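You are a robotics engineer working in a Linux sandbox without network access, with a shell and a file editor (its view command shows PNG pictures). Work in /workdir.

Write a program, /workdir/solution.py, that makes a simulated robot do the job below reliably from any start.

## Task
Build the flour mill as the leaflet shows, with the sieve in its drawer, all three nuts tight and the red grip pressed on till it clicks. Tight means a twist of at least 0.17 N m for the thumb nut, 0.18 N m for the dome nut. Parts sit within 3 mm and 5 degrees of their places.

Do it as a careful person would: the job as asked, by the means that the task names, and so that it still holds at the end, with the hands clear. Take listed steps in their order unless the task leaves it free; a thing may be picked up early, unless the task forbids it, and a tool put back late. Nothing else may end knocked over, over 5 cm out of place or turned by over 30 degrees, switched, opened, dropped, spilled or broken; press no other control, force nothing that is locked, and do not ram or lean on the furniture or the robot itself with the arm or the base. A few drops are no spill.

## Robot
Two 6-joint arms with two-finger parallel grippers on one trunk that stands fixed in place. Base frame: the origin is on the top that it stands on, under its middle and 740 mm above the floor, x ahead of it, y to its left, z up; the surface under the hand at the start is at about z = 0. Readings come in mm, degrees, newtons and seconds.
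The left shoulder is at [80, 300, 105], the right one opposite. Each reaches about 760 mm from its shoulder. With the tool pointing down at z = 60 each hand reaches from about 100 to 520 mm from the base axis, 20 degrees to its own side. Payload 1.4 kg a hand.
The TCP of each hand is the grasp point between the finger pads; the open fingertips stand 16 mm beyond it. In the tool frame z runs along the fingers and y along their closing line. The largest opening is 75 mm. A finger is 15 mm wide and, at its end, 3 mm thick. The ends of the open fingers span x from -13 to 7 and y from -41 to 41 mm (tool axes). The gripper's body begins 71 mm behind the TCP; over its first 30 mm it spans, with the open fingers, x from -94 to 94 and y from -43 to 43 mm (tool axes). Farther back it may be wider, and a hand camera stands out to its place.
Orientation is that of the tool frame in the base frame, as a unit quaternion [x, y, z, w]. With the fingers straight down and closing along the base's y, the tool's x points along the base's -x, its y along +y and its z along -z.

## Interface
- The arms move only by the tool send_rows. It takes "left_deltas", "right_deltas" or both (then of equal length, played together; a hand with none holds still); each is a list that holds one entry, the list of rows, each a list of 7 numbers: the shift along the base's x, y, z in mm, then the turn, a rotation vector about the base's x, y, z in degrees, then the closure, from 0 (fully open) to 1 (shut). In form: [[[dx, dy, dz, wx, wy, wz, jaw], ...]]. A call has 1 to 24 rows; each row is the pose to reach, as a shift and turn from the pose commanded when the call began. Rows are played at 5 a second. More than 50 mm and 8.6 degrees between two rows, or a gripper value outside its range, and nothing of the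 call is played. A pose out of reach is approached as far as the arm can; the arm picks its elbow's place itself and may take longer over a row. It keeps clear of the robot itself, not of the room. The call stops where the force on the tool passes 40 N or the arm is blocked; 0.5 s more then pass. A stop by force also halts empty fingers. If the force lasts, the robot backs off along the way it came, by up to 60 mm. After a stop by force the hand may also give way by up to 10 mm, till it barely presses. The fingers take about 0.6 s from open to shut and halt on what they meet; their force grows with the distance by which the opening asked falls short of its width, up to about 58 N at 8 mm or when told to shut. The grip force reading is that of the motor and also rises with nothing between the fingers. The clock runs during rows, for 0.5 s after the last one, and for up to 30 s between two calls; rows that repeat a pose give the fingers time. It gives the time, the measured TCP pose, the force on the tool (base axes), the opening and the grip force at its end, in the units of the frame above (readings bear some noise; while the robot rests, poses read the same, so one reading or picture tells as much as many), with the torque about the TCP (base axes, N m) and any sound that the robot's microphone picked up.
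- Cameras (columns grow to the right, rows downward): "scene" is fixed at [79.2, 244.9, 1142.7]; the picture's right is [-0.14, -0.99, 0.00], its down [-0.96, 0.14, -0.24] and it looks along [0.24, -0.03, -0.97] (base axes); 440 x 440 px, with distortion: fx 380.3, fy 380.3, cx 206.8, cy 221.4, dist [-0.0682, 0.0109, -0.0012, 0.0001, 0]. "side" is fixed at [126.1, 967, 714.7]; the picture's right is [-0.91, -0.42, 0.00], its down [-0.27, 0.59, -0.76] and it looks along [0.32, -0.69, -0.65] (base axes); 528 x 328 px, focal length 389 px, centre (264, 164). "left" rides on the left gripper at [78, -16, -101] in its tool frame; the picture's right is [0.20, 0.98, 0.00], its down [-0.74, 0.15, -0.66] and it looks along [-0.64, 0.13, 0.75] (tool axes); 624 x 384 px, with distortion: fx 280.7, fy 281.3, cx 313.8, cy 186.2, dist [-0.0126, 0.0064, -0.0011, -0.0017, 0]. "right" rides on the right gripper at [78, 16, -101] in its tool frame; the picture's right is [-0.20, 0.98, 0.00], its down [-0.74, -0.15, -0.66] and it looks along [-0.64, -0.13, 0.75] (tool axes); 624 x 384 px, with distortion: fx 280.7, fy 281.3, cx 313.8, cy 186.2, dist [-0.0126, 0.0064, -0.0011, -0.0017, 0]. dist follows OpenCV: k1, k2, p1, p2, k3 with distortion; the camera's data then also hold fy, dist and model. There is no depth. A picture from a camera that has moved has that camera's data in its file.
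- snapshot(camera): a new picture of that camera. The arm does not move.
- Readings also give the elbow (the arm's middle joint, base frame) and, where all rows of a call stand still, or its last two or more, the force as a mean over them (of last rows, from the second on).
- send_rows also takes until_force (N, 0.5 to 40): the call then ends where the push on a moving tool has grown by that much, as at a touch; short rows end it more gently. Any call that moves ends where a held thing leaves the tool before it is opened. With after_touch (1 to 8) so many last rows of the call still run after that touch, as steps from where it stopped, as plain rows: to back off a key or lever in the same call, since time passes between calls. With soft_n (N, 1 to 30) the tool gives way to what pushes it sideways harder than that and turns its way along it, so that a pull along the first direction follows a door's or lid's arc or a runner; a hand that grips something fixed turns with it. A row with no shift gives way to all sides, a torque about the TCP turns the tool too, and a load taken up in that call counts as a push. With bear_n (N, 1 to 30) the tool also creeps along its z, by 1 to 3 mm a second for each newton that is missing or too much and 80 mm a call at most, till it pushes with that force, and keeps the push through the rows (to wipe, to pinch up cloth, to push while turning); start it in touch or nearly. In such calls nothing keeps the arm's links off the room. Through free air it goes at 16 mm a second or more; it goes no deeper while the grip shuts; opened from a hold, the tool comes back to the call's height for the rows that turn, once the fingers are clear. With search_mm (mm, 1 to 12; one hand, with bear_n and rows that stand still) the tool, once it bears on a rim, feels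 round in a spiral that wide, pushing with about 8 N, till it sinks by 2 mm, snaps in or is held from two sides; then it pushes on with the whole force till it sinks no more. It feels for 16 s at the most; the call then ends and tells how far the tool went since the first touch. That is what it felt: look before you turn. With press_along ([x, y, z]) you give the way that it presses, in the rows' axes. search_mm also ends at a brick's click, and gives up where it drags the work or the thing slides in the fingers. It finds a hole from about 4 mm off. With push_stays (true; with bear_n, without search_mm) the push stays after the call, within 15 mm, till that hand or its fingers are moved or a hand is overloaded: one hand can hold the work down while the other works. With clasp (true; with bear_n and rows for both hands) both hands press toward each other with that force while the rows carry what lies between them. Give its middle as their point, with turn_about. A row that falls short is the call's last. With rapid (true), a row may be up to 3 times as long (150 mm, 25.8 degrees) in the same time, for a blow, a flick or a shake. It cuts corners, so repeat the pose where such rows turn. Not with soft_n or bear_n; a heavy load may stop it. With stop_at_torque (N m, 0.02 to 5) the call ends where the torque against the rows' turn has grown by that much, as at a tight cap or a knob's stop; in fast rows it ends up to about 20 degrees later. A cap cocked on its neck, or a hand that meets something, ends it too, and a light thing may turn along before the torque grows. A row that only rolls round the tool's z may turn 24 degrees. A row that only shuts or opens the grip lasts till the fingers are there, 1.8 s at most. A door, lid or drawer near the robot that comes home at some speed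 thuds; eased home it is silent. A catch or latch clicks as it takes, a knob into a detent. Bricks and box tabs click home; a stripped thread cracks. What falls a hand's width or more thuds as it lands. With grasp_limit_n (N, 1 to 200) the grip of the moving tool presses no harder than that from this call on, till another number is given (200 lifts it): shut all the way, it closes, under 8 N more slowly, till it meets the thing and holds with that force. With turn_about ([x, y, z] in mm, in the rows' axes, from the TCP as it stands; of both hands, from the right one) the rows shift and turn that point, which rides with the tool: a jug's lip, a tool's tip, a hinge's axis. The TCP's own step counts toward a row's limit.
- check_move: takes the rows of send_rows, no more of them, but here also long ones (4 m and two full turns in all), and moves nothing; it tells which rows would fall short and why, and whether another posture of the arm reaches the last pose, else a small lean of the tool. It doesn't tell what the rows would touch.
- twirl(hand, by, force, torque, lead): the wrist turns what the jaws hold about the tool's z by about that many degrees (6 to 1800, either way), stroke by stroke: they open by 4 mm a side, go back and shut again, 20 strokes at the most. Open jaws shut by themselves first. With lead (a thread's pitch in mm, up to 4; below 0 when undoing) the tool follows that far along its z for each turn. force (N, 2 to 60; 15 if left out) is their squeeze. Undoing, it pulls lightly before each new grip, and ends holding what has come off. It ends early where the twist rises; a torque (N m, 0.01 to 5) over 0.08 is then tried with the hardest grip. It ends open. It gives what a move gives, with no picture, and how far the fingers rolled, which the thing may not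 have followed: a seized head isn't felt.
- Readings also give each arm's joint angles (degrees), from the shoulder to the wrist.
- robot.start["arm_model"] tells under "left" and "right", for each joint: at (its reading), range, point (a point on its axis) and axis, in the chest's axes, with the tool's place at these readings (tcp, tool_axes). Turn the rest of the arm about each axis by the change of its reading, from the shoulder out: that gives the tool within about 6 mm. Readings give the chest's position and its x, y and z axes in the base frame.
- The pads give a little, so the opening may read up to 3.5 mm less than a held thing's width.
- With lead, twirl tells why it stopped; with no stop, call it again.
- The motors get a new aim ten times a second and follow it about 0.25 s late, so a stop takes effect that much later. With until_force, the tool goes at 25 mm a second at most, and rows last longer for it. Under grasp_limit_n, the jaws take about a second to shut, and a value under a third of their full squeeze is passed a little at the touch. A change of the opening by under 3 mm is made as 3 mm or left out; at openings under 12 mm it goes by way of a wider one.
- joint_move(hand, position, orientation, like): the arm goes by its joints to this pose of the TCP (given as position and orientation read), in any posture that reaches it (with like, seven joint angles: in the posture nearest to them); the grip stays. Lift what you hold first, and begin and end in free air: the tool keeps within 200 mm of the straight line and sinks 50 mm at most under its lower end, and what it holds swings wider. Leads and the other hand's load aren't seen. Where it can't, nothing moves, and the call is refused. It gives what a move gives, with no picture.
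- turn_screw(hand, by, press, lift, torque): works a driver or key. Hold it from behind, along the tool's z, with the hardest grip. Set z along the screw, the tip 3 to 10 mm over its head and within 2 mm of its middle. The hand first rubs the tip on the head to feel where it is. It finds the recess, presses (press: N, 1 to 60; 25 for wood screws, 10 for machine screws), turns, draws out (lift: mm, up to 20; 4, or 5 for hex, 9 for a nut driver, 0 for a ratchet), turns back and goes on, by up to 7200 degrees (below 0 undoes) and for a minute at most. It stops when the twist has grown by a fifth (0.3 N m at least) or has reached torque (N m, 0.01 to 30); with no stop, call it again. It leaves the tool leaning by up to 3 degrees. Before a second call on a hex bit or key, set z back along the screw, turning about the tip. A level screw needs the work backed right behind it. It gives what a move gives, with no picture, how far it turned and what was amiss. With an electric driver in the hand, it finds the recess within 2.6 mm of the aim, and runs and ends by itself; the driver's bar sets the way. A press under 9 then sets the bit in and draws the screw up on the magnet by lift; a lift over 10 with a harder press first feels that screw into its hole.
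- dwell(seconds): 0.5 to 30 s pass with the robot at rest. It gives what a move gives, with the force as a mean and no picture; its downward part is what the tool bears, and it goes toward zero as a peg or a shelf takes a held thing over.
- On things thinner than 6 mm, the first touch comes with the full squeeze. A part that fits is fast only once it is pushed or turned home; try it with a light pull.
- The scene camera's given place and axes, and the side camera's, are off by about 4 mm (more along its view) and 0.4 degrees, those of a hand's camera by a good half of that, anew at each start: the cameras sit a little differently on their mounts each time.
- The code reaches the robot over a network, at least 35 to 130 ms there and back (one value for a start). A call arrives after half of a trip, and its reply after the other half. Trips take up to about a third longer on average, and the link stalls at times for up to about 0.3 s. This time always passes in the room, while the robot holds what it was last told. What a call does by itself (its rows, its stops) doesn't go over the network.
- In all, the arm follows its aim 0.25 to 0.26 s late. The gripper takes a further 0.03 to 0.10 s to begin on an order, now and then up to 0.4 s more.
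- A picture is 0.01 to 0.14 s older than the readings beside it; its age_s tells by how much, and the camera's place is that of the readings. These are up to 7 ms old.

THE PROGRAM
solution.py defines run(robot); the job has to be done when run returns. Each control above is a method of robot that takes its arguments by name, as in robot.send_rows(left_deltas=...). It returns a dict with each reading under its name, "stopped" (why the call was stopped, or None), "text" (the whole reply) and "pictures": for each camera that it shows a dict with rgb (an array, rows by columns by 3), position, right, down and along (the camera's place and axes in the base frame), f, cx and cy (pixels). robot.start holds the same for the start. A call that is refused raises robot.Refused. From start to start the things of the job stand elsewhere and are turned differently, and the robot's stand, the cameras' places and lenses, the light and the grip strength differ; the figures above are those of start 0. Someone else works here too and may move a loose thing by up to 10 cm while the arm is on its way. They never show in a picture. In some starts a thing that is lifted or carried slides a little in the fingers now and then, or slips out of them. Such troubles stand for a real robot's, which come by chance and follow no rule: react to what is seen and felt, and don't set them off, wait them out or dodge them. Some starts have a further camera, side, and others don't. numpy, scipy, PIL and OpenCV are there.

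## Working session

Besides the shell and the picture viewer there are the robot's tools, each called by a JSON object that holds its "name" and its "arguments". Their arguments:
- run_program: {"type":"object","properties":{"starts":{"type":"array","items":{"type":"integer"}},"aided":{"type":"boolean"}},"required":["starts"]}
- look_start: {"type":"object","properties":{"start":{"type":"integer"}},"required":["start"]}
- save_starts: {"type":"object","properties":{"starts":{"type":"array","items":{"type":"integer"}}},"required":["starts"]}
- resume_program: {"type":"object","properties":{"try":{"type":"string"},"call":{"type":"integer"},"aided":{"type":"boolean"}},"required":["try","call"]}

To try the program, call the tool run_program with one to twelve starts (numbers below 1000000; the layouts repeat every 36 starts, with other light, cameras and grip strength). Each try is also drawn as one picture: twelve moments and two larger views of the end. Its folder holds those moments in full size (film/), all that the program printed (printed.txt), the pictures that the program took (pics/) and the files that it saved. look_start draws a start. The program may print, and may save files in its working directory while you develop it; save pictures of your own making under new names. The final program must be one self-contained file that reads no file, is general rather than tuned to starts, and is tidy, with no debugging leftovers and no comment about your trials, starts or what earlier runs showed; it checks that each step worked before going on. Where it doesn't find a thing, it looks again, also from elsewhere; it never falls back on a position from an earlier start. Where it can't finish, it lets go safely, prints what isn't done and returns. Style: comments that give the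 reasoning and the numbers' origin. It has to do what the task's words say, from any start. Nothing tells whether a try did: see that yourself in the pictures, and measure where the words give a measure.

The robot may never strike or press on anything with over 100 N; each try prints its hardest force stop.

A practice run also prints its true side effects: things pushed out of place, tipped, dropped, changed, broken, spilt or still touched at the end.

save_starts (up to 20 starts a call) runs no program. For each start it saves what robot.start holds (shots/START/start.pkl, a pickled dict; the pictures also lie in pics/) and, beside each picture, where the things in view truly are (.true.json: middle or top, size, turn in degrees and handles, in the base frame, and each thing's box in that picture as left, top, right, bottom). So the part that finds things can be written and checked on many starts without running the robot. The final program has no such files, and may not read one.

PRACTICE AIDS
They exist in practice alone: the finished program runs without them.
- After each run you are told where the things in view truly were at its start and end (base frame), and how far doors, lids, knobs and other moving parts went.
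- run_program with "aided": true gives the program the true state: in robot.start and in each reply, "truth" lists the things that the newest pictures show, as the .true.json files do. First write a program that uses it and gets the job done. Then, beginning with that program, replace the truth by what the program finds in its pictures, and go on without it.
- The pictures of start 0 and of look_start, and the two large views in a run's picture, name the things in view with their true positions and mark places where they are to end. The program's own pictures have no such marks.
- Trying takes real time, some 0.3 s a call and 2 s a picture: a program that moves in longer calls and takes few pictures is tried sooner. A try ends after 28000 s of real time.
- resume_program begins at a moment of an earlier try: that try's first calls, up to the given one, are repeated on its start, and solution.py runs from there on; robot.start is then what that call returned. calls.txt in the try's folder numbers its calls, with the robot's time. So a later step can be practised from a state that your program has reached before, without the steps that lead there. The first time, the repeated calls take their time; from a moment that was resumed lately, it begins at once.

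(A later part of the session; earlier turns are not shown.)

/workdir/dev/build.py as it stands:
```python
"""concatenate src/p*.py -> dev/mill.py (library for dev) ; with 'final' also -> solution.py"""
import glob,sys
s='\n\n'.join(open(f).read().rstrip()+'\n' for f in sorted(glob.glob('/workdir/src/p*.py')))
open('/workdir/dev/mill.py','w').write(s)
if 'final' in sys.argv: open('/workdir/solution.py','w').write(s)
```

```bash
cd /workdir; cat solution.py; wc -l src/*.py; export PYTHONPATH=$PYTHONPATH:/workdir/tmp:/workdir/dev:/workdir/src OMP_NUM_THREADS=1; python dev/build.py; (timeout 400 python dev/fake.py 32 -v > tmp/f32.txt 2>&1 &) ; timeout 400 python dev/fake.py 25 -v > tmp/f25.txt 2>&1; tail -15 tmp/f25.txt
```

```text
import sys; sys.path.insert(0,'/workdir/dev')
import go
def run(robot): go.run(robot)
    15 src/p00_head.py
   256 src/p10_geom.py
   128 src/p20_models.py
   179 src/p30_frames.py
   258 src/p40_vision.py
   217 src/p50_arm.py
   154 src/p55_clear.py
   219 src/p60_world.py
   287 src/p62_find.py
   119 src/p64_survey.py
   237 src/p70_handle.py
   193 src/p75_fetch.py
   244 src/p80_fit.py
   111 src/p82_drawer.py
   133 src/p85_screw.py
   128 src/p87_crank.py
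   182 src/p90_site.py
    75 src/p95_run.py
  3135 total
pointing the crank
    crank at 130.0 True
    torque [0.0, 0.0, 0.0]
    crank at 10.0 True
    torque [0.0, 0.0, 0.0]
    crank at 0.0 True
the grip
    way grip 0.2 left 35 [np.float64(0.1)]
    aligned [-0.  -0.   2.5 -0.   0.  -0. ]
    sank to [ -0.2  -0.  -11.   -0.    0.   -0. ]
    end [-0.2 -0.  -3.  -0.   0.  -0. ]
    heard snap
    seated True [0. 0. 0. 0. 0. 0.]
pointing the crank again
25 OK cpu 63 sim 1000 calls 575 pics 219 relays [] sites [] 0 hard [] ['the drawer 19', 'the crank 11'] 
```

```bash
cd /workdir; cat src/p95_run.py; cat src/p75_fetch.py
```

```text
# ----------------------------------------------------------------------------
# The job.
# ----------------------------------------------------------------------------


ATTEMPTS = 9


def steps(world):
    """The leaflet's steps in their order, as (what it is, how it is done)."""
    part = functools.partial
    yield "finding the parts", survey
    yield "the sieve", part(fit_part, thing=world.the("sieve"), seat=SIEVE_SEAT)
    yield "the drawer", fit_drawer
    unused = list(world.things)
    for seat in STACK[:STACK.index(CRANK_SEAT)]:
        thing = next(t for t in unused if t.kind == seat.kind)
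        unused.remove(thing)
        yield f"the {seat.kind}", part(fit_part, thing=thing, seat=seat)
        if seat.pitch:
            yield f"tightening the {seat.kind}", part(tighten_thumb_nut, nut=thing, seat=seat)
    yield "the crank", fit_crank
    yield "the dome nut", part(fit_part, thing=world.the("dome nut"), seat=DOME_SEAT)
    yield "tightening the dome nut", tighten_dome_nut
    yield "pointing the crank", point_crank
    yield "the grip", fit_grip
    yield "pointing the crank again", point_crank


def recover(world, trouble):
    """Get the empty hands clear, and find again what was lost."""
    for arm in world.arms.values():
        if not arm.held and norm(arm.joints.read - PARKED[arm.side]) > 8:
            with contextlib.suppress(Trouble):
                arm.release(6)
                arm.withdraw(45)
    if isinstance(trouble, Lost):
        thing = trouble.thing
        thing.missed.append(thing.place)
        if thing.parent is None or thing.parent.kind == "rack":
            if not search(world, thing):
                show(world, thing, True)


def insist(world, step):
    """Do a step, trying again where it goes wrong."""
    for attempt in range(ATTEMPTS):
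        world.attempt = attempt
        try:
            return step(world)
        except Trouble as trouble:
            if attempt == ATTEMPTS - 1:
                raise
            print(f"Trying again: {trouble}.")
            world.note("TROUBLE", trouble)
            with contextlib.suppress(Trouble):
                recover(world, trouble)


def run(robot):
    world = World(robot)
    todo = list(steps(world))
    try:
        while todo:
            insist(world, todo[0][1])
            del todo[0]
        print("The mill is built.")
    except Trouble as trouble:
        print(f"Giving up: {trouble}. Not done: {', '.join(name for name, _ in todo)}.")
    for arm in world.arms.values():
        with contextlib.suppress(Trouble):
            if arm.held:
                set_aside(arm)
        with contextlib.suppress(Trouble):
            arm.park()
# ----------------------------------------------------------------------------
# Getting a part into a hand, by way of a free spot if need be.
# ----------------------------------------------------------------------------

ELBOW_ROOM = Body([tube(85, 0, 0, 60, "room")], 12.0)


def best_pick(space, kind, T, choices):
    """Of (cost, grasp, ...) choices the cheapest for taking a thing at T: its cost, spin and the choice."""
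    found = {}

    def extra(n):
        cost, found[n] = plan_pick(space, kind, T, choices[n][1])
        return cost

    cost, n = cheapest([(choice[0], n) for n, choice in enumerate(choices)], extra)
    return (cost, None, None) if n is None else (cost, found[n], choices[n])


def reach_cost(arm, kind, T, grasp):
    """What the joints alone say of a grasp on a thing at T, with a round thing facing the arm."""
    poses = [T @ grasp.pose]
    if kind in ROUND and T[2, 2] > 0.995:
        poses = [upright(*T[:3, 3], arm.radial(T[:3, 3]) + turn) @ grasp.pose for turn in (0, 100, -100, 180)]
    costs = (joint_cost(arm, [at, lifted(at, PICK_HEIGHTS[-1])])[0] for at in poses)
    return next((cost for cost in costs if cost < math.inf), math.inf)


def free_spots(world, thing, reserved, lean):
    """(cost, pose), best first, for places where the thing, tipped by that angle, would be well clear
    of all else. They lie where the kit lay, so they are on the table for sure."""
    body, spots = body_of(thing.kind), []
    space = Space(world.builder, [thing], reserved, alone=True)
    for x, y in itertools.product(range(130, 510, 20), range(-400, 620, 20)):
        far = [norm((x, y) - arm.origin[:2, 3]) for arm in (world.builder, world.helper)]
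        if min(far) < 185 or far[0] > 570:
            continue
        for yaw in (0,) if thing.kind in ROUND and not lean else range(0, 360, 30):
            T = upright(x, y, 0, yaw) @ resting(thing.kind, lean)
            if (carry(T, body.points[::5])[:, :2] @ world.field[:, :2].T + world.field[:, 2]).max() < 5:
                gap = space.gap_of(body, T, 45.0)
                if gap < -body.reach / 3:
                    break
                if gap > 12:
                    spots.append(((45 - gap) / 8 + abs(far[0] - 330) / 100, T))
    return sorted(spots, key=lambda spot: spot[0])


def best_spot(world, thing, carriers, wanted, reserved, lean):
    """Where to put a thing, and by which of the (cost, arm, grasp, ...) carriers, so that the building
    arm can then take it by one of the wanted grasps. Failing that, any spot is a step on the way."""
    kind, builder, choices = thing.kind, world.builder, []
    spaces = {arm: Space(arm, [thing], alone=True) for arm in world.arms.values()}
    for cost, T in free_spots(world, thing, reserved, lean):
        carrying = sorted((c[0] + reach_cost(c[1], kind, T, c[2]), n) for n, c in enumerate(carriers))
        if carrying[0][0] < math.inf:
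            taking = min([40] + [g.cost + reach_cost(builder, kind, T, g) for g in wanted]) if wanted else 0
            choices += [(cost + more + taking, cost, T, carriers[n]) for more, n in carrying[:3] if more < math.inf]
        if sum(choice[0] < 30 for choice in choices) > 300:
            break
    best = (math.inf, None, None)
    for n, (least, cost, T, carrier) in enumerate(sorted(choices, key=lambda choice: choice[0])[:400]):
        if best[0] < least + n / 10:  # the longer the search, the more it settles for
            break
        putting, spin = plan_pick(spaces[carrier[1]], kind, T, carrier[2])
        cost += carrier[0] + putting
        if cost < best[0] and wanted:
            cost += min(40, best_pick(spaces[builder], kind, T, [(g.cost, g) for g in wanted])[0])
        if cost < best[0]:
            best = (cost, T @ spun(spin), carrier)
    if best[1] is None:
        raise Trouble(f"no free spot for the {kind}")
    world.note("spot", kind, best[2][1].side, best[1][:2, 3], round(bearing(best[1][:3, 1]) - 90), round(best[0], 1), "lean", lean)
    return best[1:]


def carriers_of(world, thing, end, without=()):
    """Some different ways to take a thing up and have it end at that angle, as (cost, arm, grasp, spin)."""
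    kind, carriers = thing.kind, []
    tiers = [grasps_across(kind, fallen(thing), end)] if fallen(thing) else [grasps(kind), grasps(kind, any_lean=True)]
    for tier, arm in itertools.product(tiers, world.arms.values()):
        space = Space(arm, [thing, *without], alone=True)
        choices = [(g.cost / 2, g) for g in tier]
        for _ in range(0 if tier is not tiers[0] and any(carrier[0] < 5 for carrier in carriers) else 4):
            cost, spin, choice = best_pick(space, kind, thing.pose, choices)
            if choice is None:
                break
            carriers.append((cost + 2 * (arm is not world.builder), arm, choice[1], spin))
            choices = [c for c in choices if norm(difference(c[1].pose, choice[1].pose)) > 12]
    return carriers


def easy_grasps(thing):
    return [grasp for grasp in grasps(thing.kind) if grasp.cost < 0.6 and not fallen(thing)]


def relay(world, thing, wanted, reserved=(), patience=2):
    """Move a thing to a free spot, with either arm. If its neighbours hem it in, they go first."""
    lean = fallen(thing)
    carriers = carriers_of(world, thing, lean)
    near = sorted((t for t in world.loose() if t is not thing),
                  key=lambda t: body_of(t.kind).gap(t.pose, body_of(thing.kind), thing.pose, 150.0))[:4]
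    if not carriers and patience and near and carriers_of(world, thing, lean, near):
        neighbour = next((t for t in near if carriers_of(world, thing, lean, [t])), near[0])
        relay(world, neighbour, easy_grasps(neighbour), [*reserved, (ELBOW_ROOM, thing.pose)], patience - 1)
        return relay(world, thing, wanted, reserved, patience - 1)
    if not carriers:
        raise Lost(thing, "seems to lie where neither hand gets at it")
    T, (_, arm, grasp, spin) = best_spot(world, thing, carriers, wanted, reserved, lean)
    pick(arm, thing, grasp, spin)
    return put_down(arm, thing, T)


def safe_tips(kind):
    """A round part that is let go within three quarters of the angle at which it would topple comes to stand."""
    topples = math.degrees(math.atan2(SHAPES[kind][0].profile[1, 0], body_of(kind).middle[2]))
    return range(0, math.ceil(min(0.75 * topples, min(rests(kind)[1:]) / 2)), 8)


def roll_over(world, thing):
    """Bring a part that has fallen a step nearer to standing. Near the table the hand can tip by 80
    degrees in all, so a part that is upside down goes onto its side first."""
    kind, lean = thing.kind, fallen(thing)
    ends = safe_tips(kind) if lean < 180 else (rests(kind)[1], 100, 108)
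    for end in ends:
        carriers = carriers_of(world, thing, end)
        if carriers:
            T, (_, arm, grasp, spin) = best_spot(world, thing, carriers, [], (), end)
            pick(arm, thing, grasp, spin)
            return put_down(arm, thing, T)
    # No hand gets at it from the side that it takes to roll it, so it is first laid another way round.
    return relay(world, thing, [grasp._replace(cost=grasp.cost + end / 8) for end in ends
                                for grasp in grasps_across(kind, lean, end)])


def grasp_of(arm):
    """The grasp that an arm truly has on what it holds."""
    return Grasp(inverse(arm.held.local), arm.clasp, 0)


def set_aside(arm):
    """Put the held thing on the table: standing if the grasp lets it, else lying."""
    thing, grasp = arm.held, grasp_of(arm)
    tips = safe_tips(thing.kind) if thing.kind in ROUND and thing.kind != "shaft" else ()
    for lean in [*(tip * side for tip in tips for side in (1, -1)), *rests(thing.kind), 0]:
        tool = resting(thing.kind, lean) @ grasp.pose
        if carry(tool, PALM.points)[:, 2].min() > 6 and tool[2, 2] < 0:
            return put_down(arm, thing, best_spot(arm.world, thing, [(0, arm, grasp)], [], (), lean)[0])
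    raise Trouble(f"the {thing.kind} can't be put down as it is held")


def ways_to_take(world, thing, plan):
    """The cheapest way to take a thing by a grasp that also serves at its goal, as (cost, arm, spin,
    grasp), and the grasps that would serve the building arm. plan(space, grasp) tells that cost."""
    ways, wanted, usable = [], [], grasps(thing.kind)
    if fallen(thing):  # only a long part leaves the hand room to take it straight from lying to its place
        usable = grasps_across(thing.kind, fallen(thing), 0) if thing.kind in TALL else []
    for arm in (world.builder, world.helper):
        space = Space(arm, [thing], alone=True)
        choices = [(g.cost + plan(space, g), g) for g in usable]
        cost, spin, choice = best_pick(space, thing.kind, thing.pose, choices)
        ways.append((cost + 2 * (arm is not world.builder), arm, spin, choice and choice[1]))
        if arm is world.builder:
            wanted = [g._replace(cost=cost) for cost, g in sorted(choices, key=lambda c: c[0])[:8] if cost < math.inf]
    return min(ways, key=lambda way: way[0]), wanted


def fetch(world, thing, plan):
    """Get a thing into a hand, by a grasp that also serves at its goal. Returns that arm."""
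    arm = world.holder(thing)
    if arm and world.attempt % 3 == 2 and thing.kind not in TALL:  # the fault may lie in how it is held
        with contextlib.suppress(Trouble):
            set_aside(arm)
    if arm and arm.held and plan(Space(arm, [thing]), grasp_of(arm)) < math.inf:
        return arm
    if arm and arm.held:
        set_aside(arm)
    moves = 0
    for _ in range(7):
        (cost, arm, spin, grasp), wanted = ways_to_take(world, thing, plan)
        world.note("way", thing.kind, round(cost, 1), arm.side, grasp and round(180 - lean_of(grasp.pose)), [round(g.cost, 1) for g in wanted[:1]])
        # A grasp that is very cramped where the thing lies is worse than moving the thing once.
        if cost < (wanted[0].cost + 12 if wanted and not moves else math.inf):
            pick(arm, thing, grasp, spin)
            return arm
        if wanted and moves < 3:
            relay(world, thing, wanted)
            moves += 1
        elif fallen(thing) and thing.kind != "shaft":
            roll_over(world, thing)
        else:
            break
    raise Trouble(f"no grasp takes the {thing.kind} to its place")
```

```bash
cd /workdir; sleep 100; tail -3 tmp/f32.txt; cat src/p80_fit.py; cat src/p70_handle.py
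```

```text
# ----------------------------------------------------------------------------
# Lowering parts into their places.
# ----------------------------------------------------------------------------

# A seat: the height of a part's foot when it is home and its place there, in the frame of what it goes
# on; the heights at which that foot meets something that it has to slip over or into; how far above
# the seat it may be let go; and for a nut how far it has to be screwed down, and the thread's pitch.
Seat = collections.namedtuple("Seat", "kind z gates x y on drop thread pitch", defaults=(0, 0, "case", 0, 0, 0))
SHAFT_FOOT = 64.8
SHAFT_TOP, SHOULDER_TOP = SHAFT_FOOT + SHAFT_LENGTH, SHAFT_FOOT + 103
SIEVE_SEAT = Seat("sieve", 24, (46,), y=-8.5, on="drawer", drop=14)
CRANK_SEAT = Seat("crank", SHOULDER_TOP + 9, (SHAFT_TOP,))
DOME_SEAT = Seat("dome nut", SHOULDER_TOP + 20, (SHAFT_TOP,), thread=8, pitch=1.25)
GRIP_SEAT = Seat("grip", 9, (CRANK_PIN_TOP,), x=CRANK_PIN_X, on="crank", thread=2)
DROOP = pose(UP, ry(8))  # till it is clamped, the crank's weight tips it in the play of its hole
NUT_SEATS = [Seat("thumb nut", 156, (ROD_TOP,), x=x, thread=6, pitch=1.0) for x in (ROD_X, -ROD_X)]
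STACK = [
    Seat("shaft", SHAFT_FOOT, (BEARING_TOP,)),
    Seat("cone", 86.8, (SHAFT_TOP, SHOULDER_TOP), drop=32),
    Seat("ring", DECK, (SHAFT_TOP, 81.3), drop=2),
    Seat("hopper", 94, (SHAFT_TOP, 102)),
    *(Seat("pillar", DECK, (ROD_TOP,), x=x, drop=16) for x in (ROD_X, -ROD_X)),
    Seat("bridge", 146, (SHAFT_TOP, ROD_TOP)),
    *NUT_SEATS,
    Seat("bush", 147, (SHAFT_TOP, SHOULDER_TOP, 156)),
    Seat("spacer", SHOULDER_TOP, (SHAFT_TOP,)),
    CRANK_SEAT, DOME_SEAT, GRIP_SEAT,
]


def seated(seat, spin=0.0, above=0.0):
    return upright(seat.x, seat.y, seat.z + above, spin)


def plan_put(space, seat, base, grasp, turns):
    """The cost of lowering a part with this grasp onto a base at that pose, at the best of the
    (cost, spin) turns; then that spin and the height of letting go."""
    if seat is CRANK_SEAT and abs(grasp.pose[0, 3]) > CRANK_PIN_X / 2:  # held by its pin, it sags
        return math.inf, None, None
    T, top = base @ seated(seat, 0, seat.thread), seat.gates[0] - seat.z - seat.thread + 16
    heights = np.r_[np.arange(top, seat.drop + 8, -16), np.arange(seat.drop, -1, -2 if seat.drop < 30 else -4)]
    choices = [(cost + joint_cost(space.arm, [lifted(T @ spun(spin) @ grasp.pose, h) for h in (top, 0)])[0], spin)
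               for cost, spin in turns]
    lowest, leeway = {}, space.arm.world.leeway + 3 * bool(space.arm.held)  # a grasp never turns out quite as planned

    def extra(spin):
        best, least = math.inf, 15.0
        for h in heights:
            # Seated, the fingertips are close over the part below: judge from 3 mm higher.
            q = space.arm.joints_for(lifted(T @ spun(spin) @ grasp.pose, h + 3))
            least = min(least, space.gap(q, opened(grasp.width, 3)) + leeway if q is not None else 0)
            if gap_cost(least) == math.inf:
                break
            if h <= seat.drop and gap_cost(least) + h / 6 < best:
                best, lowest[spin] = gap_cost(least) + h / 6, h
        return best

    cost, spin = cheapest(choices, extra)
    return cost, spin, lowest.get(spin)


def feel_in(arm, point, along, width, twist=0.0):
    """Bear on with this light force and sweep a spiral across it: a part goes in where it passes its hole.
    The joints' friction takes up the first 3 mm or so of the spiral's radius."""
    centre, about = arm.aim, carry(arm.aim, point)
    across = np.linalg.svd(along[None])[2][1:]
    aims = []
    for k in range(int(22 * width)):
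        aim = turned(centre, UP * twist * math.sin(k / 2), about)
        aims.append(arm.pressing(shifted(aim, heading(45 * k)[:2] @ across * (1.5 + k / 4)), point, along))
    arm.send([between(centre, aims[0], 0.5), *aims, arm.pressing(centre, point, along)])


def peek(arm, over, base):
    """The sieve hides the drawer when the hand is at that pose, so the drawer is measured from aside."""
    space, aside = Space(arm), unit((over @ arm.held.local - over)[:3, 3] * (1, 1, 0))
    for height, shift in itertools.product((0, 30, 65), (80, 55)):
        q = arm.joints_for(shifted(over, aside * shift + UP * height))
        if joint_room(q) > 2 and space.gap(q, arm.width, arm.load()) > 8:
            arm.go(q)
            if not arm.world.look(arm, base, extra=3) and not base.misses(base.place):
                raise Lost(base)
            return True
    return False


def lower(arm, thing, seat, spin, release):
    """Thread the held part down to its seat, or to so far above it."""
    world = arm.world
    base, shaft = world.the(seat.on), world.the("shaft")
    end, guides = seat.z + seat.thread + release, [base]
    if SHAFT_TOP in seat.gates:  # the shaft leans by up to a degree in the play of its bearing
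        shaft.put(base, seated(STACK[0]), [0.2, 0.2, 0.3, 0.7, 0.7, 0])
        guides.append(shaft)

    def place(z, gate):
        T = base.pose @ upright(seat.x, seat.y, z, spin)
        return pose(carry(shaft.pose, UP * (z - SHAFT_FOOT)), T[:3, :3]) if gate in (SHAFT_TOP, SHOULDER_TOP) else T

    def goal(z, gate):
        return place(z, gate) @ inverse(thing.local)

    def look(*wanted):
        thing.loosen([0.1, 0.1, 0.1, 0.3, 0.3, 0.2])
        world.look(arm, thing, *wanted)
        return any(world.seen[guide] is not False for guide in wanted)

    def past(gate):
        """A part that stands on the rim sinks by 2 or 3 mm too, as the fingers and the wrist give."""
        return threaded(world, thing, seat, max(gate - 6, (gate + end) / 2 - 0.5))

    def enter(gate):
        for attempt in range(3):
            if past(gate):
                return True
            if attempt:
                arm.move(goal(gate + 6, gate), step=6)
            elif not descend(gate + 5, gate):
                return False
            look(*guides[:1 + (gate == SHAFT_TOP)])
            # A picture is least sure along its line of sight, so further attempts aim nearer and farther.
            aside = unit((thing.pose - arm.eye.pose)[:3, 3] * (1, 1, 0)) * (0, 1.0, -1.0)[attempt]
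            settle(arm, shifted(goal(gate + 2.5, gate), aside), thing.local[:3, 3], 0.6, 1.5)
            world.note("aligned", difference(thing.pose, place(gate, gate)))
            over, sunk = arm.aim, lifted(arm.aim, -4.5 - min(9, gate - end + 2))
            arm.glide(sunk, 1.5)
            world.note("sank to", difference(thing.pose, place(gate, gate)))
            if not past(gate):
                arm.send(arm.line_to(over, 5) + arm.line_to(lifted(over, -3), 1.5, over))  # the rim has led it aside
                feel_in(arm, thing.local[:3, 3], -3 * UP, 1 + attempt / 3, 0 if thing.kind in ROUND else 2)
                arm.glide(sunk, 2)
                world.note("felt", difference(thing.pose, place(gate, gate)))
        return past(gate)

    def descend(z, gate):
        """Step by step, since the joints' friction would set off a stop by force that is fine enough.
        If something is in the way, the soft arm bears on it with about half a newton for each mm."""
        for _ in range(10):
            height = carry(inverse(base.pose), thing.place)[2]
            if height < z + 2 or arm.strain()[2] < -12:
                break
            arm.push(goal(max(z, height - 20), gate), step=7)
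        return threaded(world, thing, seat, z + 4.5)

    if not threaded(world, thing, seat, seat.gates[0]):
        measured = seat is SIEVE_SEAT and peek(arm, goal(seat.gates[0] + 16, None), base)
        arm.travel(goal(seat.gates[0] + 16, None))
        if not look(*guides) and not measured:
            arm.tool.loosen(3 * SLACK)
            if not look(*guides) and not base.misses(base.place):
                raise Lost(base)
        settle(arm, goal(seat.gates[0] + 10, seat.gates[0]), thing.local[:3, 3], 4, 5, tries=2)
    entered = all(map(enter, seat.gates))
    if entered and descend(end + 1, seat.gates[-1]):
        short = (goal(end, seat.gates[-1]) - arm.pose)[2, 3]
        arm.glide(lifted(arm.aim, short - (0 if release else 3)), 3)
        look(base)
        world.note("end", difference(thing.pose, place(end, seat.gates[-1])))
        off = norm((thing.pose - place(end, seat.gates[-1]))[:2, 3])
        if off < (8 if thing.kind in ROUND else 4.5) and (seat is not SIEVE_SEAT or past(seat.gates[-1])):
            return
    elif entered and seat.drop and world.leeway:  # it binds in the fingers again; let go, it slides down by itself
        return
    arm.move(lifted(arm.pose, 10), step=5)
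    arm.move(goal(seat.gates[0] + 16, None), step=8)
    thing.loosen([1, 1, 1, 3, 3, 1])
    arm.tool.loosen(2 * SLACK)
    raise Trouble(f"the {thing.kind} does not go on")


def threaded(world, thing, seat, below):
    """Is the part over its seat, with its foot below that height?"""
    T = inverse(world.the(seat.on).pose) @ thing.pose
    x, y, z = T[:3, 3]
    if thing.kind in TWO_FOLD:  # such a wide part may be down at one end only
        z += 50 * math.sin(math.radians(lean_of(T)))
    return math.hypot(x - seat.x, y - seat.y) < 8 and seat.z - 12 < z < below


def let_go(arm, thing, seat, spin):
    """Open the fingers and look at the part: tells whether it is down on its seat, or on its thread."""
    world = arm.world
    base = world.the(seat.on)
    thing.hand_to(base)
    left, rest = thing.local, seated(seat, spin, seat.thread)
    arm.release(4)

    def expect():
        thing.known = True
        if seat is CRANK_SEAT:
            thing.put(base, rest @ DROOP, [1.5, 1.5, 0.7, 2, 2, 4])
        else:
            play = 1.2 if seat.gates == (SHAFT_TOP,) else 0.4
            thing.put(base, rest, [play, play, 1.2, 0.7, 0.7, 0 if thing.kind in ROUND else 1.0])

    expect()
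    seen = False
    for height in (10, max(25, seat.gates[0] - left[2, 3])):
        arm.withdraw(height)
        seen = seen or world.look(arm, thing, base) or world.seen[thing]
    off = difference(thing.local, rest)
    world.note("seated", seen, off)
    if not seen and search(world, thing):
        raise Trouble(f"the {thing.kind} has fallen off")
    if not seen:  # it was on its way down and is not on the table: its neighbours hide it
        expect()
        return True
    return off[2] < 4 if seat is CRANK_SEAT else off[2] < 2.6 and norm(off[3:5]) < 4


def bring(world, thing, seat, turns=None):
    """Take a part and lower it to its seat at one of the (cost, spin) turns. Returns the arm and spin."""
    base = world.the(seat.on)
    turns = turns or [(0, spin) for spin in spins(thing.kind)]

    def plan(space, grasp):
        return plan_put(space, seat, base.pose, grasp, turns)[0]

    arm = world.holder(thing)
    if threaded(world, thing, seat, seat.gates[0]):  # an earlier attempt has left it part way down
        if not arm:
            (cost, arm, spin, grasp), _ = ways_to_take(world, thing, lambda *_: 0)
            if cost == math.inf:
                raise Trouble(f"neither hand gets at the {thing.kind}")
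            take_hold(arm, thing, grasp, spin)
        spin, release = yaw_of(inverse(base.pose) @ thing.pose), seat.drop
        spin = spin - wrap(spin, 180) if thing.kind in TWO_FOLD else spin
    else:
        arm = fetch(world, thing, plan)
        cost, spin, release = plan_put(Space(arm, [thing]), seat, base.pose, grasp_of(arm), turns)
        if cost == math.inf:
            raise Trouble(f"the {thing.kind} has shifted too far in the fingers")
    try:
        lower(arm, thing, seat, spin, release)
    except Lost as lost:
        if lost.thing is not thing or not threaded(world, thing, seat, seat.gates[0] + 20):
            raise  # else it may only have slid down to where it belongs
    return arm, spin


def fit_part(world, thing, seat, turns=None):
    arm, spin = bring(world, thing, seat, turns)
    if not let_go(arm, thing, seat, spin):
        raise Trouble(f"the {thing.kind} is not down")
# ----------------------------------------------------------------------------
# Taking hold of things and carrying them.
# ----------------------------------------------------------------------------

# A hold: where the fingertips go in the thing's frame, which way the fingers lean, the width between
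# them, and the least, best and greatest lean. The arm reaches the top of the mill only with the hand
# leaning outward, and a part keeps the lean it was picked with; the camera would meet the table
# beyond some 40 degrees.
Hold = collections.namedtuple("Hold", "point yaws width leans")
HOLDS = {
    # The case is turned by its green seat, with a rod passing between the fingers.
    "case": [Hold((0, 0, 75.0), (-24, -12, 0, 12, 24, 156, 168, 180, 192, 204), 69.4, (20, 20, 20))],
    # The inner finger goes into the sieve and clamps its wall to the drawer's front.
    "drawer": [Hold((0, -65.5, 34), (0, 180), 13.0, (-10, 5, 35))],
    "sieve": [Hold((x, 0, 10), (90, -90), 2.0, (0, 15, 45)) for x in (-42.5, 42.5)]
    + [Hold((0, y, 10), (0, 180), 2.0, (0, 15, 45)) for y in (-51.5, 51.5)],
    "shaft": [Hold((0, 0, 66), (0,), 11.4, (15, 25, 55))],
    "cone": [Hold((0, 0, 1.8), (0,), 35.4, (10, 35, 45))],
    "ring": [Hold((0, 0, 19), (0,), 60.0, (10, 45, 50))],
    "hopper": [Hold((0, y, 36), (0,), 3.5, (10, 30, 45)) for y in (-42.3, 42.3)],
    "pillar": [Hold((0, 0, 57), (0,), 17.0, (10, 30, 45))],
    "bridge": [Hold((0, 0, 1.8), (0, 180), 30.0, (10, 35, 40))],
    "thumb nut": [Hold((0, 0, 2.2), (0,), 24.0, (10, 30, 40))],
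    "bush": [Hold((0, 0, 9), (0,), 28.0, (10, 30, 40))],
    "spacer": [Hold((0, 0, 1.8), (0,), 26.0, (10, 30, 40))],
    "crank": [Hold((0, 0, 1.8), (0, 180, -25, 25, 155, 205), 24.0, (10, 35, 40)),
              Hold((CRANK_PIN_X, 0, 12.0), range(0, 360, 30), 8.0, (10, 30, 45))],
    "dome nut": [Hold((0, 0, 2.5), (0,), 25.0, (10, 35, 40))],
    "grip": [Hold((0, 0, 20), (0,), 31.6, (10, 35, 45))],
}
Grasp = collections.namedtuple("Grasp", "pose width cost")  # the tool's pose in the thing's frame


def leaning(point, yaw, lean):
    """The tool's pose with the fingers leaning toward `yaw` and their lowest corner at the point's
    height, set back so that the point's plumb line runs well inside their faces."""
    axes = rz(yaw) @ ry(-lean) @ FINGERS_DOWN
    back = float(np.clip(FINGER_FRONT - lean / 8, 2.8, FINGER_FRONT))
    corners = np.array([(FINGER_FRONT, 0, FINGER_TIP), (-7, 0, FINGER_TIP - 1)]) @ axes.T
    return pose(point - heading(yaw) * back - np.r_[corners[0, :2], corners[:, 2].min()], axes)


def grasps(kind, any_lean=False):
    """The grasps that may serve on the mill; a thing that is only moved aside may be taken at any lean."""
    return [Grasp(leaning(hold.point, yaw, lean), hold.width, abs(lean - hold.leans[1]) / 10)
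            for hold in HOLDS[kind] for yaw in hold.yaws
            for lean in (range(-40, 61, 5) if any_lean else range(hold.leans[0], hold.leans[2] + 1, 5))]


@functools.lru_cache(maxsize=None)
def grasps_across(kind, lean, end):
    """Grasps on a part that has fallen and rests at `lean`, with which the hand can roll it on to `end`
    and still be clear of the table."""
    T, found = resting(kind, lean), []
    for fall in (fall for fall in FALLS if (fall.kind, fall.lean) == (kind, lean)):
        x, y, z = carry(T, fall.point)
        fingers = fingers_body(round(opened(fall.width, 8)))
        for yaw, tilt in itertools.product((0, 180), range(-50, 56, 5)):
            G = inverse(T) @ leaning(np.array([x, y, max(1.8, z - 7)]), yaw, tilt)
            palm, tips = (min(carry(resting(kind, at) @ G, body.points)[:, 2].min() for at in (lean, end))
                          for body in (PALM, fingers))
            if palm > 6 and tips > 1 and all(b.gap(G, body_of(kind), np.eye(4), 2.0) > 1 for b in (PALM, fingers)):
                found.append(Grasp(G, fall.width, abs(tilt) / 20 + gap_cost(palm) / 2))
    return found


def spins(kind):
    """The turns about its axis that leave a thing looking the same."""
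    return range(0, 360, 15) if kind in ROUND else (0, 180) if kind in ("bridge", "sieve") else (0,)


def spun(angle):
    return upright(0, 0, 0, angle)


def lifted(T, height):
    return shifted(T, UP * height)


def opened(width, play):
    return min(FULL_OPENING, width + 2 * play)


def joint_cost(arm, poses):
    """0 for poses that the arm takes with ease, more near the ends of its joints, infinite beyond.
    Plans leave 3 degrees for what is learnt on the way."""
    qs = [arm.joints_for(T) for T in poses]
    room = min(joint_room(q) for q in qs)
    if room < (1 if arm.held else 3):
        return math.inf, qs
    return max(0, 12 - room) / 4 + (abs(qs[0][5]) + abs(qs[0][4])) / 90, qs


def gap_cost(gap):
    return math.inf if gap < 2.5 else max(0.0, 12 - gap) ** 2 / 20


def cheapest(choices, extra):
    """Of (cost, choice) pairs the one that is cheapest with extra(choice) added, which is slow to find."""
    best = (math.inf, None)
    for cost, choice in sorted(choices, key=lambda item: item[0]):
        if cost >= best[0]:
            break
        cost += extra(choice)
        if cost < best[0]:
            best = (cost, choice)
    return best


PICK_HEIGHTS = (0, 15, 35)


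def plan_pick(space, kind, T, grasp):
    """The cost of taking a thing at T with this grasp, and the spin at which that is."""
    choices, turns = [], spins(kind) if kind in ROUND else (0,)
    opening, world = opened(grasp.width, 8), space.arm.world
    if kind in ROUND and abs(T[2, 2]) < 0.995:  # turning about a tipped axis takes one finger toward the table
        turns = [0] + [spin for spin in (-30, -15, 15, 30)
                       if carry(T @ spun(spin) @ grasp.pose, fingers_body(round(opening)).points)[:, 2].min() > 2]
    for spin in turns:
        tool = T @ spun(spin) @ grasp.pose
        cost, qs = joint_cost(space.arm, [lifted(tool, h) for h in PICK_HEIGHTS])
        choices.append((cost + 6 * sum(norm(difference(tool, bad)) < 25 for bad in world.shunned), (spin, qs)))
    cost, choice = cheapest(choices, lambda c: gap_cost(min(space.gap(q, opening, tips=False) for q in c[1])
                                                        + world.leeway))
    return cost, choice and choice[0]


def settle(arm, goal, point, sideways, up=1.0, tries=6):
    """Bring a point of the tool to where it is at the goal pose. The joints stick and then slip by
    about a millimetre, so this takes a few pushes."""
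    lag = (arm.aim - arm.read)[:3, 3]
    for attempt in range(tries):
        if norm((arm.aim - arm.read)[:3, 3] - lag) > 7:  # more than friction explains: something is in the way
            break
        miss = carry(goal, point) - carry(arm.pose, point)
        askew = norm(difference(goal, arm.pose)[3:])
        landed = attempt > 1 and -2 < miss[2] < 0  # the fingertips may be on the table already
        if norm(miss[:2]) < sideways and (abs(miss[2]) < up or landed) and askew < 1.5:
            return True
        # Small turns are left alone: correcting them would set more joints slipping.
        arm.push(goal if askew > 1.0 else shifted(arm.pose, miss * (1.0 if attempt < 3 else 0.7)))
    return False


def reach_for(arm, thing, grasp, spin, heights):
    """Bring the open fingers down round a thing, measuring it from above and again from each of the heights."""
    def goal(height=0.0):
        return lifted(thing.pose @ spun(spin) @ grasp.pose, height)

    world = arm.world
    arm.grip(opened(grasp.width, 8))
    space, qs = Space(arm), {height: arm.joints_for(goal(height)) for height in (60, 48)}
    top = next((h for h, q in qs.items() if joint_room(q) > 3 and space.gap(q, arm.width) > 6), PICK_HEIGHTS[-1])
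    arm.travel(goal(top))
    if not world.look(arm, thing):
        arm.move(goal(top - 10))
        # A thing that the search has found at the same place again is there, though it shows badly.
        if not world.look(arm, thing) and not thing.misses(thing.place):
            raise Lost(thing)
    missed = 0
    for height in heights:
        if arm.move(goal(height), step=10, until_force=14):
            raise Trouble(f"the fingers met something over the {thing.kind}")
        world.look(arm, thing, extra=1)
        missed += world.seen[thing] is False
    if missed > 1 and not thing.parent and not thing.misses(thing.place):
        raise Lost(thing)
    settle(arm, goal(), (FINGER_FRONT, 0, FINGER_TIP), 1.2, 0.7)


def shut_on(arm, thing, grasp, spin=0):
    width = arm.grip(0)
    if abs(width - grasp.width + 1) > min(4, grasp.width * 0.6 + 1) or width < grasp.width / 2:
        arm.grip(opened(grasp.width, 8))
        raise Lost(thing, "is not between the fingers")
    thing.local = thing.local @ spun(spin)
    thing.hand_to(arm.tool)
    arm.held, arm.clasp = thing, width


def take_hold(arm, thing, grasp, spin):
    arm.world.other(arm).park()
    arm.world.shunned.append(thing.pose @ spun(spin) @ grasp.pose)
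    reach_for(arm, thing, grasp, spin, (22, 3))
    shut_on(arm, thing, grasp, spin)
    arm.world.shunned.pop()
    centre_in_fingers(arm, thing, grasp)
    arm.world.look(arm, thing, extra=0)


def pick(arm, thing, grasp, spin):
    """Take a thing up from where it stands, and see how it then hangs in the fingers."""
    take_hold(arm, thing, grasp, spin)
    arm.withdraw(30)
    for _ in range(3):
        thing.loosen([0.3, 0.3, 0.3, 1.0, 1.0, 0.5])
        arm.world.look(arm, thing, extra=0)
        if thing.place[2] > 25:
            return
        arm.withdraw(36 - thing.place[2])


def centre_in_fingers(arm, thing, grasp):
    """Shutting moves the thing to the middle between the fingers and squares it to their faces."""
    belief = thing.belief
    to_thing = adjoint(inverse(thing.local))
    free = to_thing @ np.diag([0.3, 4.0, 0.3, 3.0, 0.5, 3.0])
    belief.cov[thing.rows, thing.rows] += free @ free.T
    link = adjoint(thing.local) @ belief.link(thing, arm.tool)
    miss = difference(inverse(thing.local @ grasp.pose), np.eye(4))
    weight = np.diag(np.array([0, 1 / 0.3, 0, 1 / 0.6, 0, 0 if thing.kind in ROUND else 1 / 0.8]) ** 2)
    if thing.kind in ROUND:  # only its axis is squared, which leans in the tool's frame
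        about = np.r_[0, 0, 0, np.cross(thing.local[:3, 2], (0, 1, 0))]
        weight[3, 3] = 0
        weight += np.outer(about, about) / 0.6 ** 2
    belief.learn(link, weight, weight @ miss)


def put_down(arm, thing, T):
    """Set the held thing down at T. If that is somewhat tilted, it settles as the fingers open."""
    world = arm.world

    def goal(height):
        return lifted(T @ inverse(thing.local), height)

    arm.travel(goal(30))
    world.look(arm, thing)
    arm.move(goal(4), step=8)
    arm.push(goal(0), step=3)
    arm.glide(lifted(arm.aim, -5), 3)
    left, unrest = thing.pose, abs(lean_of(T) - rest_of(thing.kind, T))
    arm.release(7)
    lay(thing, left, 2 + unrest / 8, 3 + unrest / 4)
    arm.withdraw(45)
    if not world.look(arm, thing):
        raise Lost(thing, "does not stand where it was put")
```

```bash
cd /workdir; sleep 20; tail -3 tmp/f32.txt; ps aux | grep fake.py | head -3; cat dev/go.py; cat dev/build.py
```

```text
    seated True [0. 0. 0. 0. 0. 0.]
pointing the crank again
32 OK cpu 178 sim 1162 calls 656 pics 250 relays [] sites [] 0 hard [] ['the drawer 33', 'the cone 114'] 
agent    26991  0.0  0.0   4320  2668 ?        S    17:55   0:00 grep fake.py
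"""dev runner: the real steps, with logs and checkpoints"""
from h import *
import h
def truths(w,kinds=None):
    L=[(tpose(t),t) for t in getattr(w.robot,'truth',[]) or []]
    case=[T for (k,T),t in L if k=='case']
    if case: w.true_case=case[0]
    C=getattr(w,'true_case',None); out=[]
    for (k,T),t in L:
        if k in SHAPES and (kinds is None or k in kinds):
            if C is not None and k!='case' and norm((T-C)[:2,3])<100: D=inverse(C)@T; out.append(f"{k} rel({D[0,3]:.0f},{D[1,3]:.0f},{t['foot_top_z'][0]:.0f}) y{yaw_of(D):.0f} t{t.get('tilt')}")
            elif kinds: out.append(f"{k} at {t['centre']} y{t['yaw']} t{t.get('tilt')}")
    return '; '.join(out)
_insist=insist
def run(robot,ck=None,stop=None):
    watchdog(3000)
    if ck:
        N[0],(w,i)=pickle.load(open(ck,'rb')); w.robot=Tap(robot)
        for t in w.things: t.solids=SHAPES[t.kind]
        for s,a in w.arms.items(): a.note(read_pose(robot.start,s))
    else: w=World(Tap(robot)); i=0
    todo=list(steps(w))
    def note(self,*a):
        if a[0] in('offer','\nview'): return
        log('  *',*a)
        if a[0]=='TROUBLE': log('    in',' '.join(f'{f.name}' for f in traceback.extract_tb(a[1].__traceback__)[1:]),'| truth:',truths(w,[getattr(a[1],'thing',w.things[0]).kind]))
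    World.note=note
    try:
        for i in range(i,len(todo)):
            name,step=todo[i]; log(f'=== {i} {name}'); c0=time.process_time()
            insist(w,step)
            kind=[k for k in SHAPES if name.endswith(k)]
            log(f"--- done {name} t={w.robot.last['time']:.0f} cpu {time.process_time()-c0:.0f} | {truths(w,kind+['case'])}")
            checkpoint((w,i+1),w,f'{i+1:02d}')
            if stop is not None and i>=stop: break
        else: log('BUILT')
    except Trouble as e: log('GAVE UP',e,'in',' '.join(f.name for f in traceback.extract_tb(e.__traceback__)[1:]))
    except Exception: log('CRASH',traceback.format_exc())
    else:
        for a in w.arms.values():
            with contextlib.suppress(Trouble): a.park()
    w.robot.snapshot(camera='scene'); log('END',truths(w),f"t={w.robot.last['time']:.0f} cpu {time.process_time():.0f} real {time.time()-T0:.0f}")
"""concatenate src/p*.py -> dev/mill.py (library for dev) ; with 'final' also -> solution.py"""
import glob,sys
s='\n\n'.join(open(f).read().rstrip()+'\n' for f in sorted(glob.glob('/workdir/src/p*.py')))
open('/workdir/dev/mill.py','w').write(s)
if 'final' in sys.argv: open('/workdir/solution.py','w').write(s)
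```

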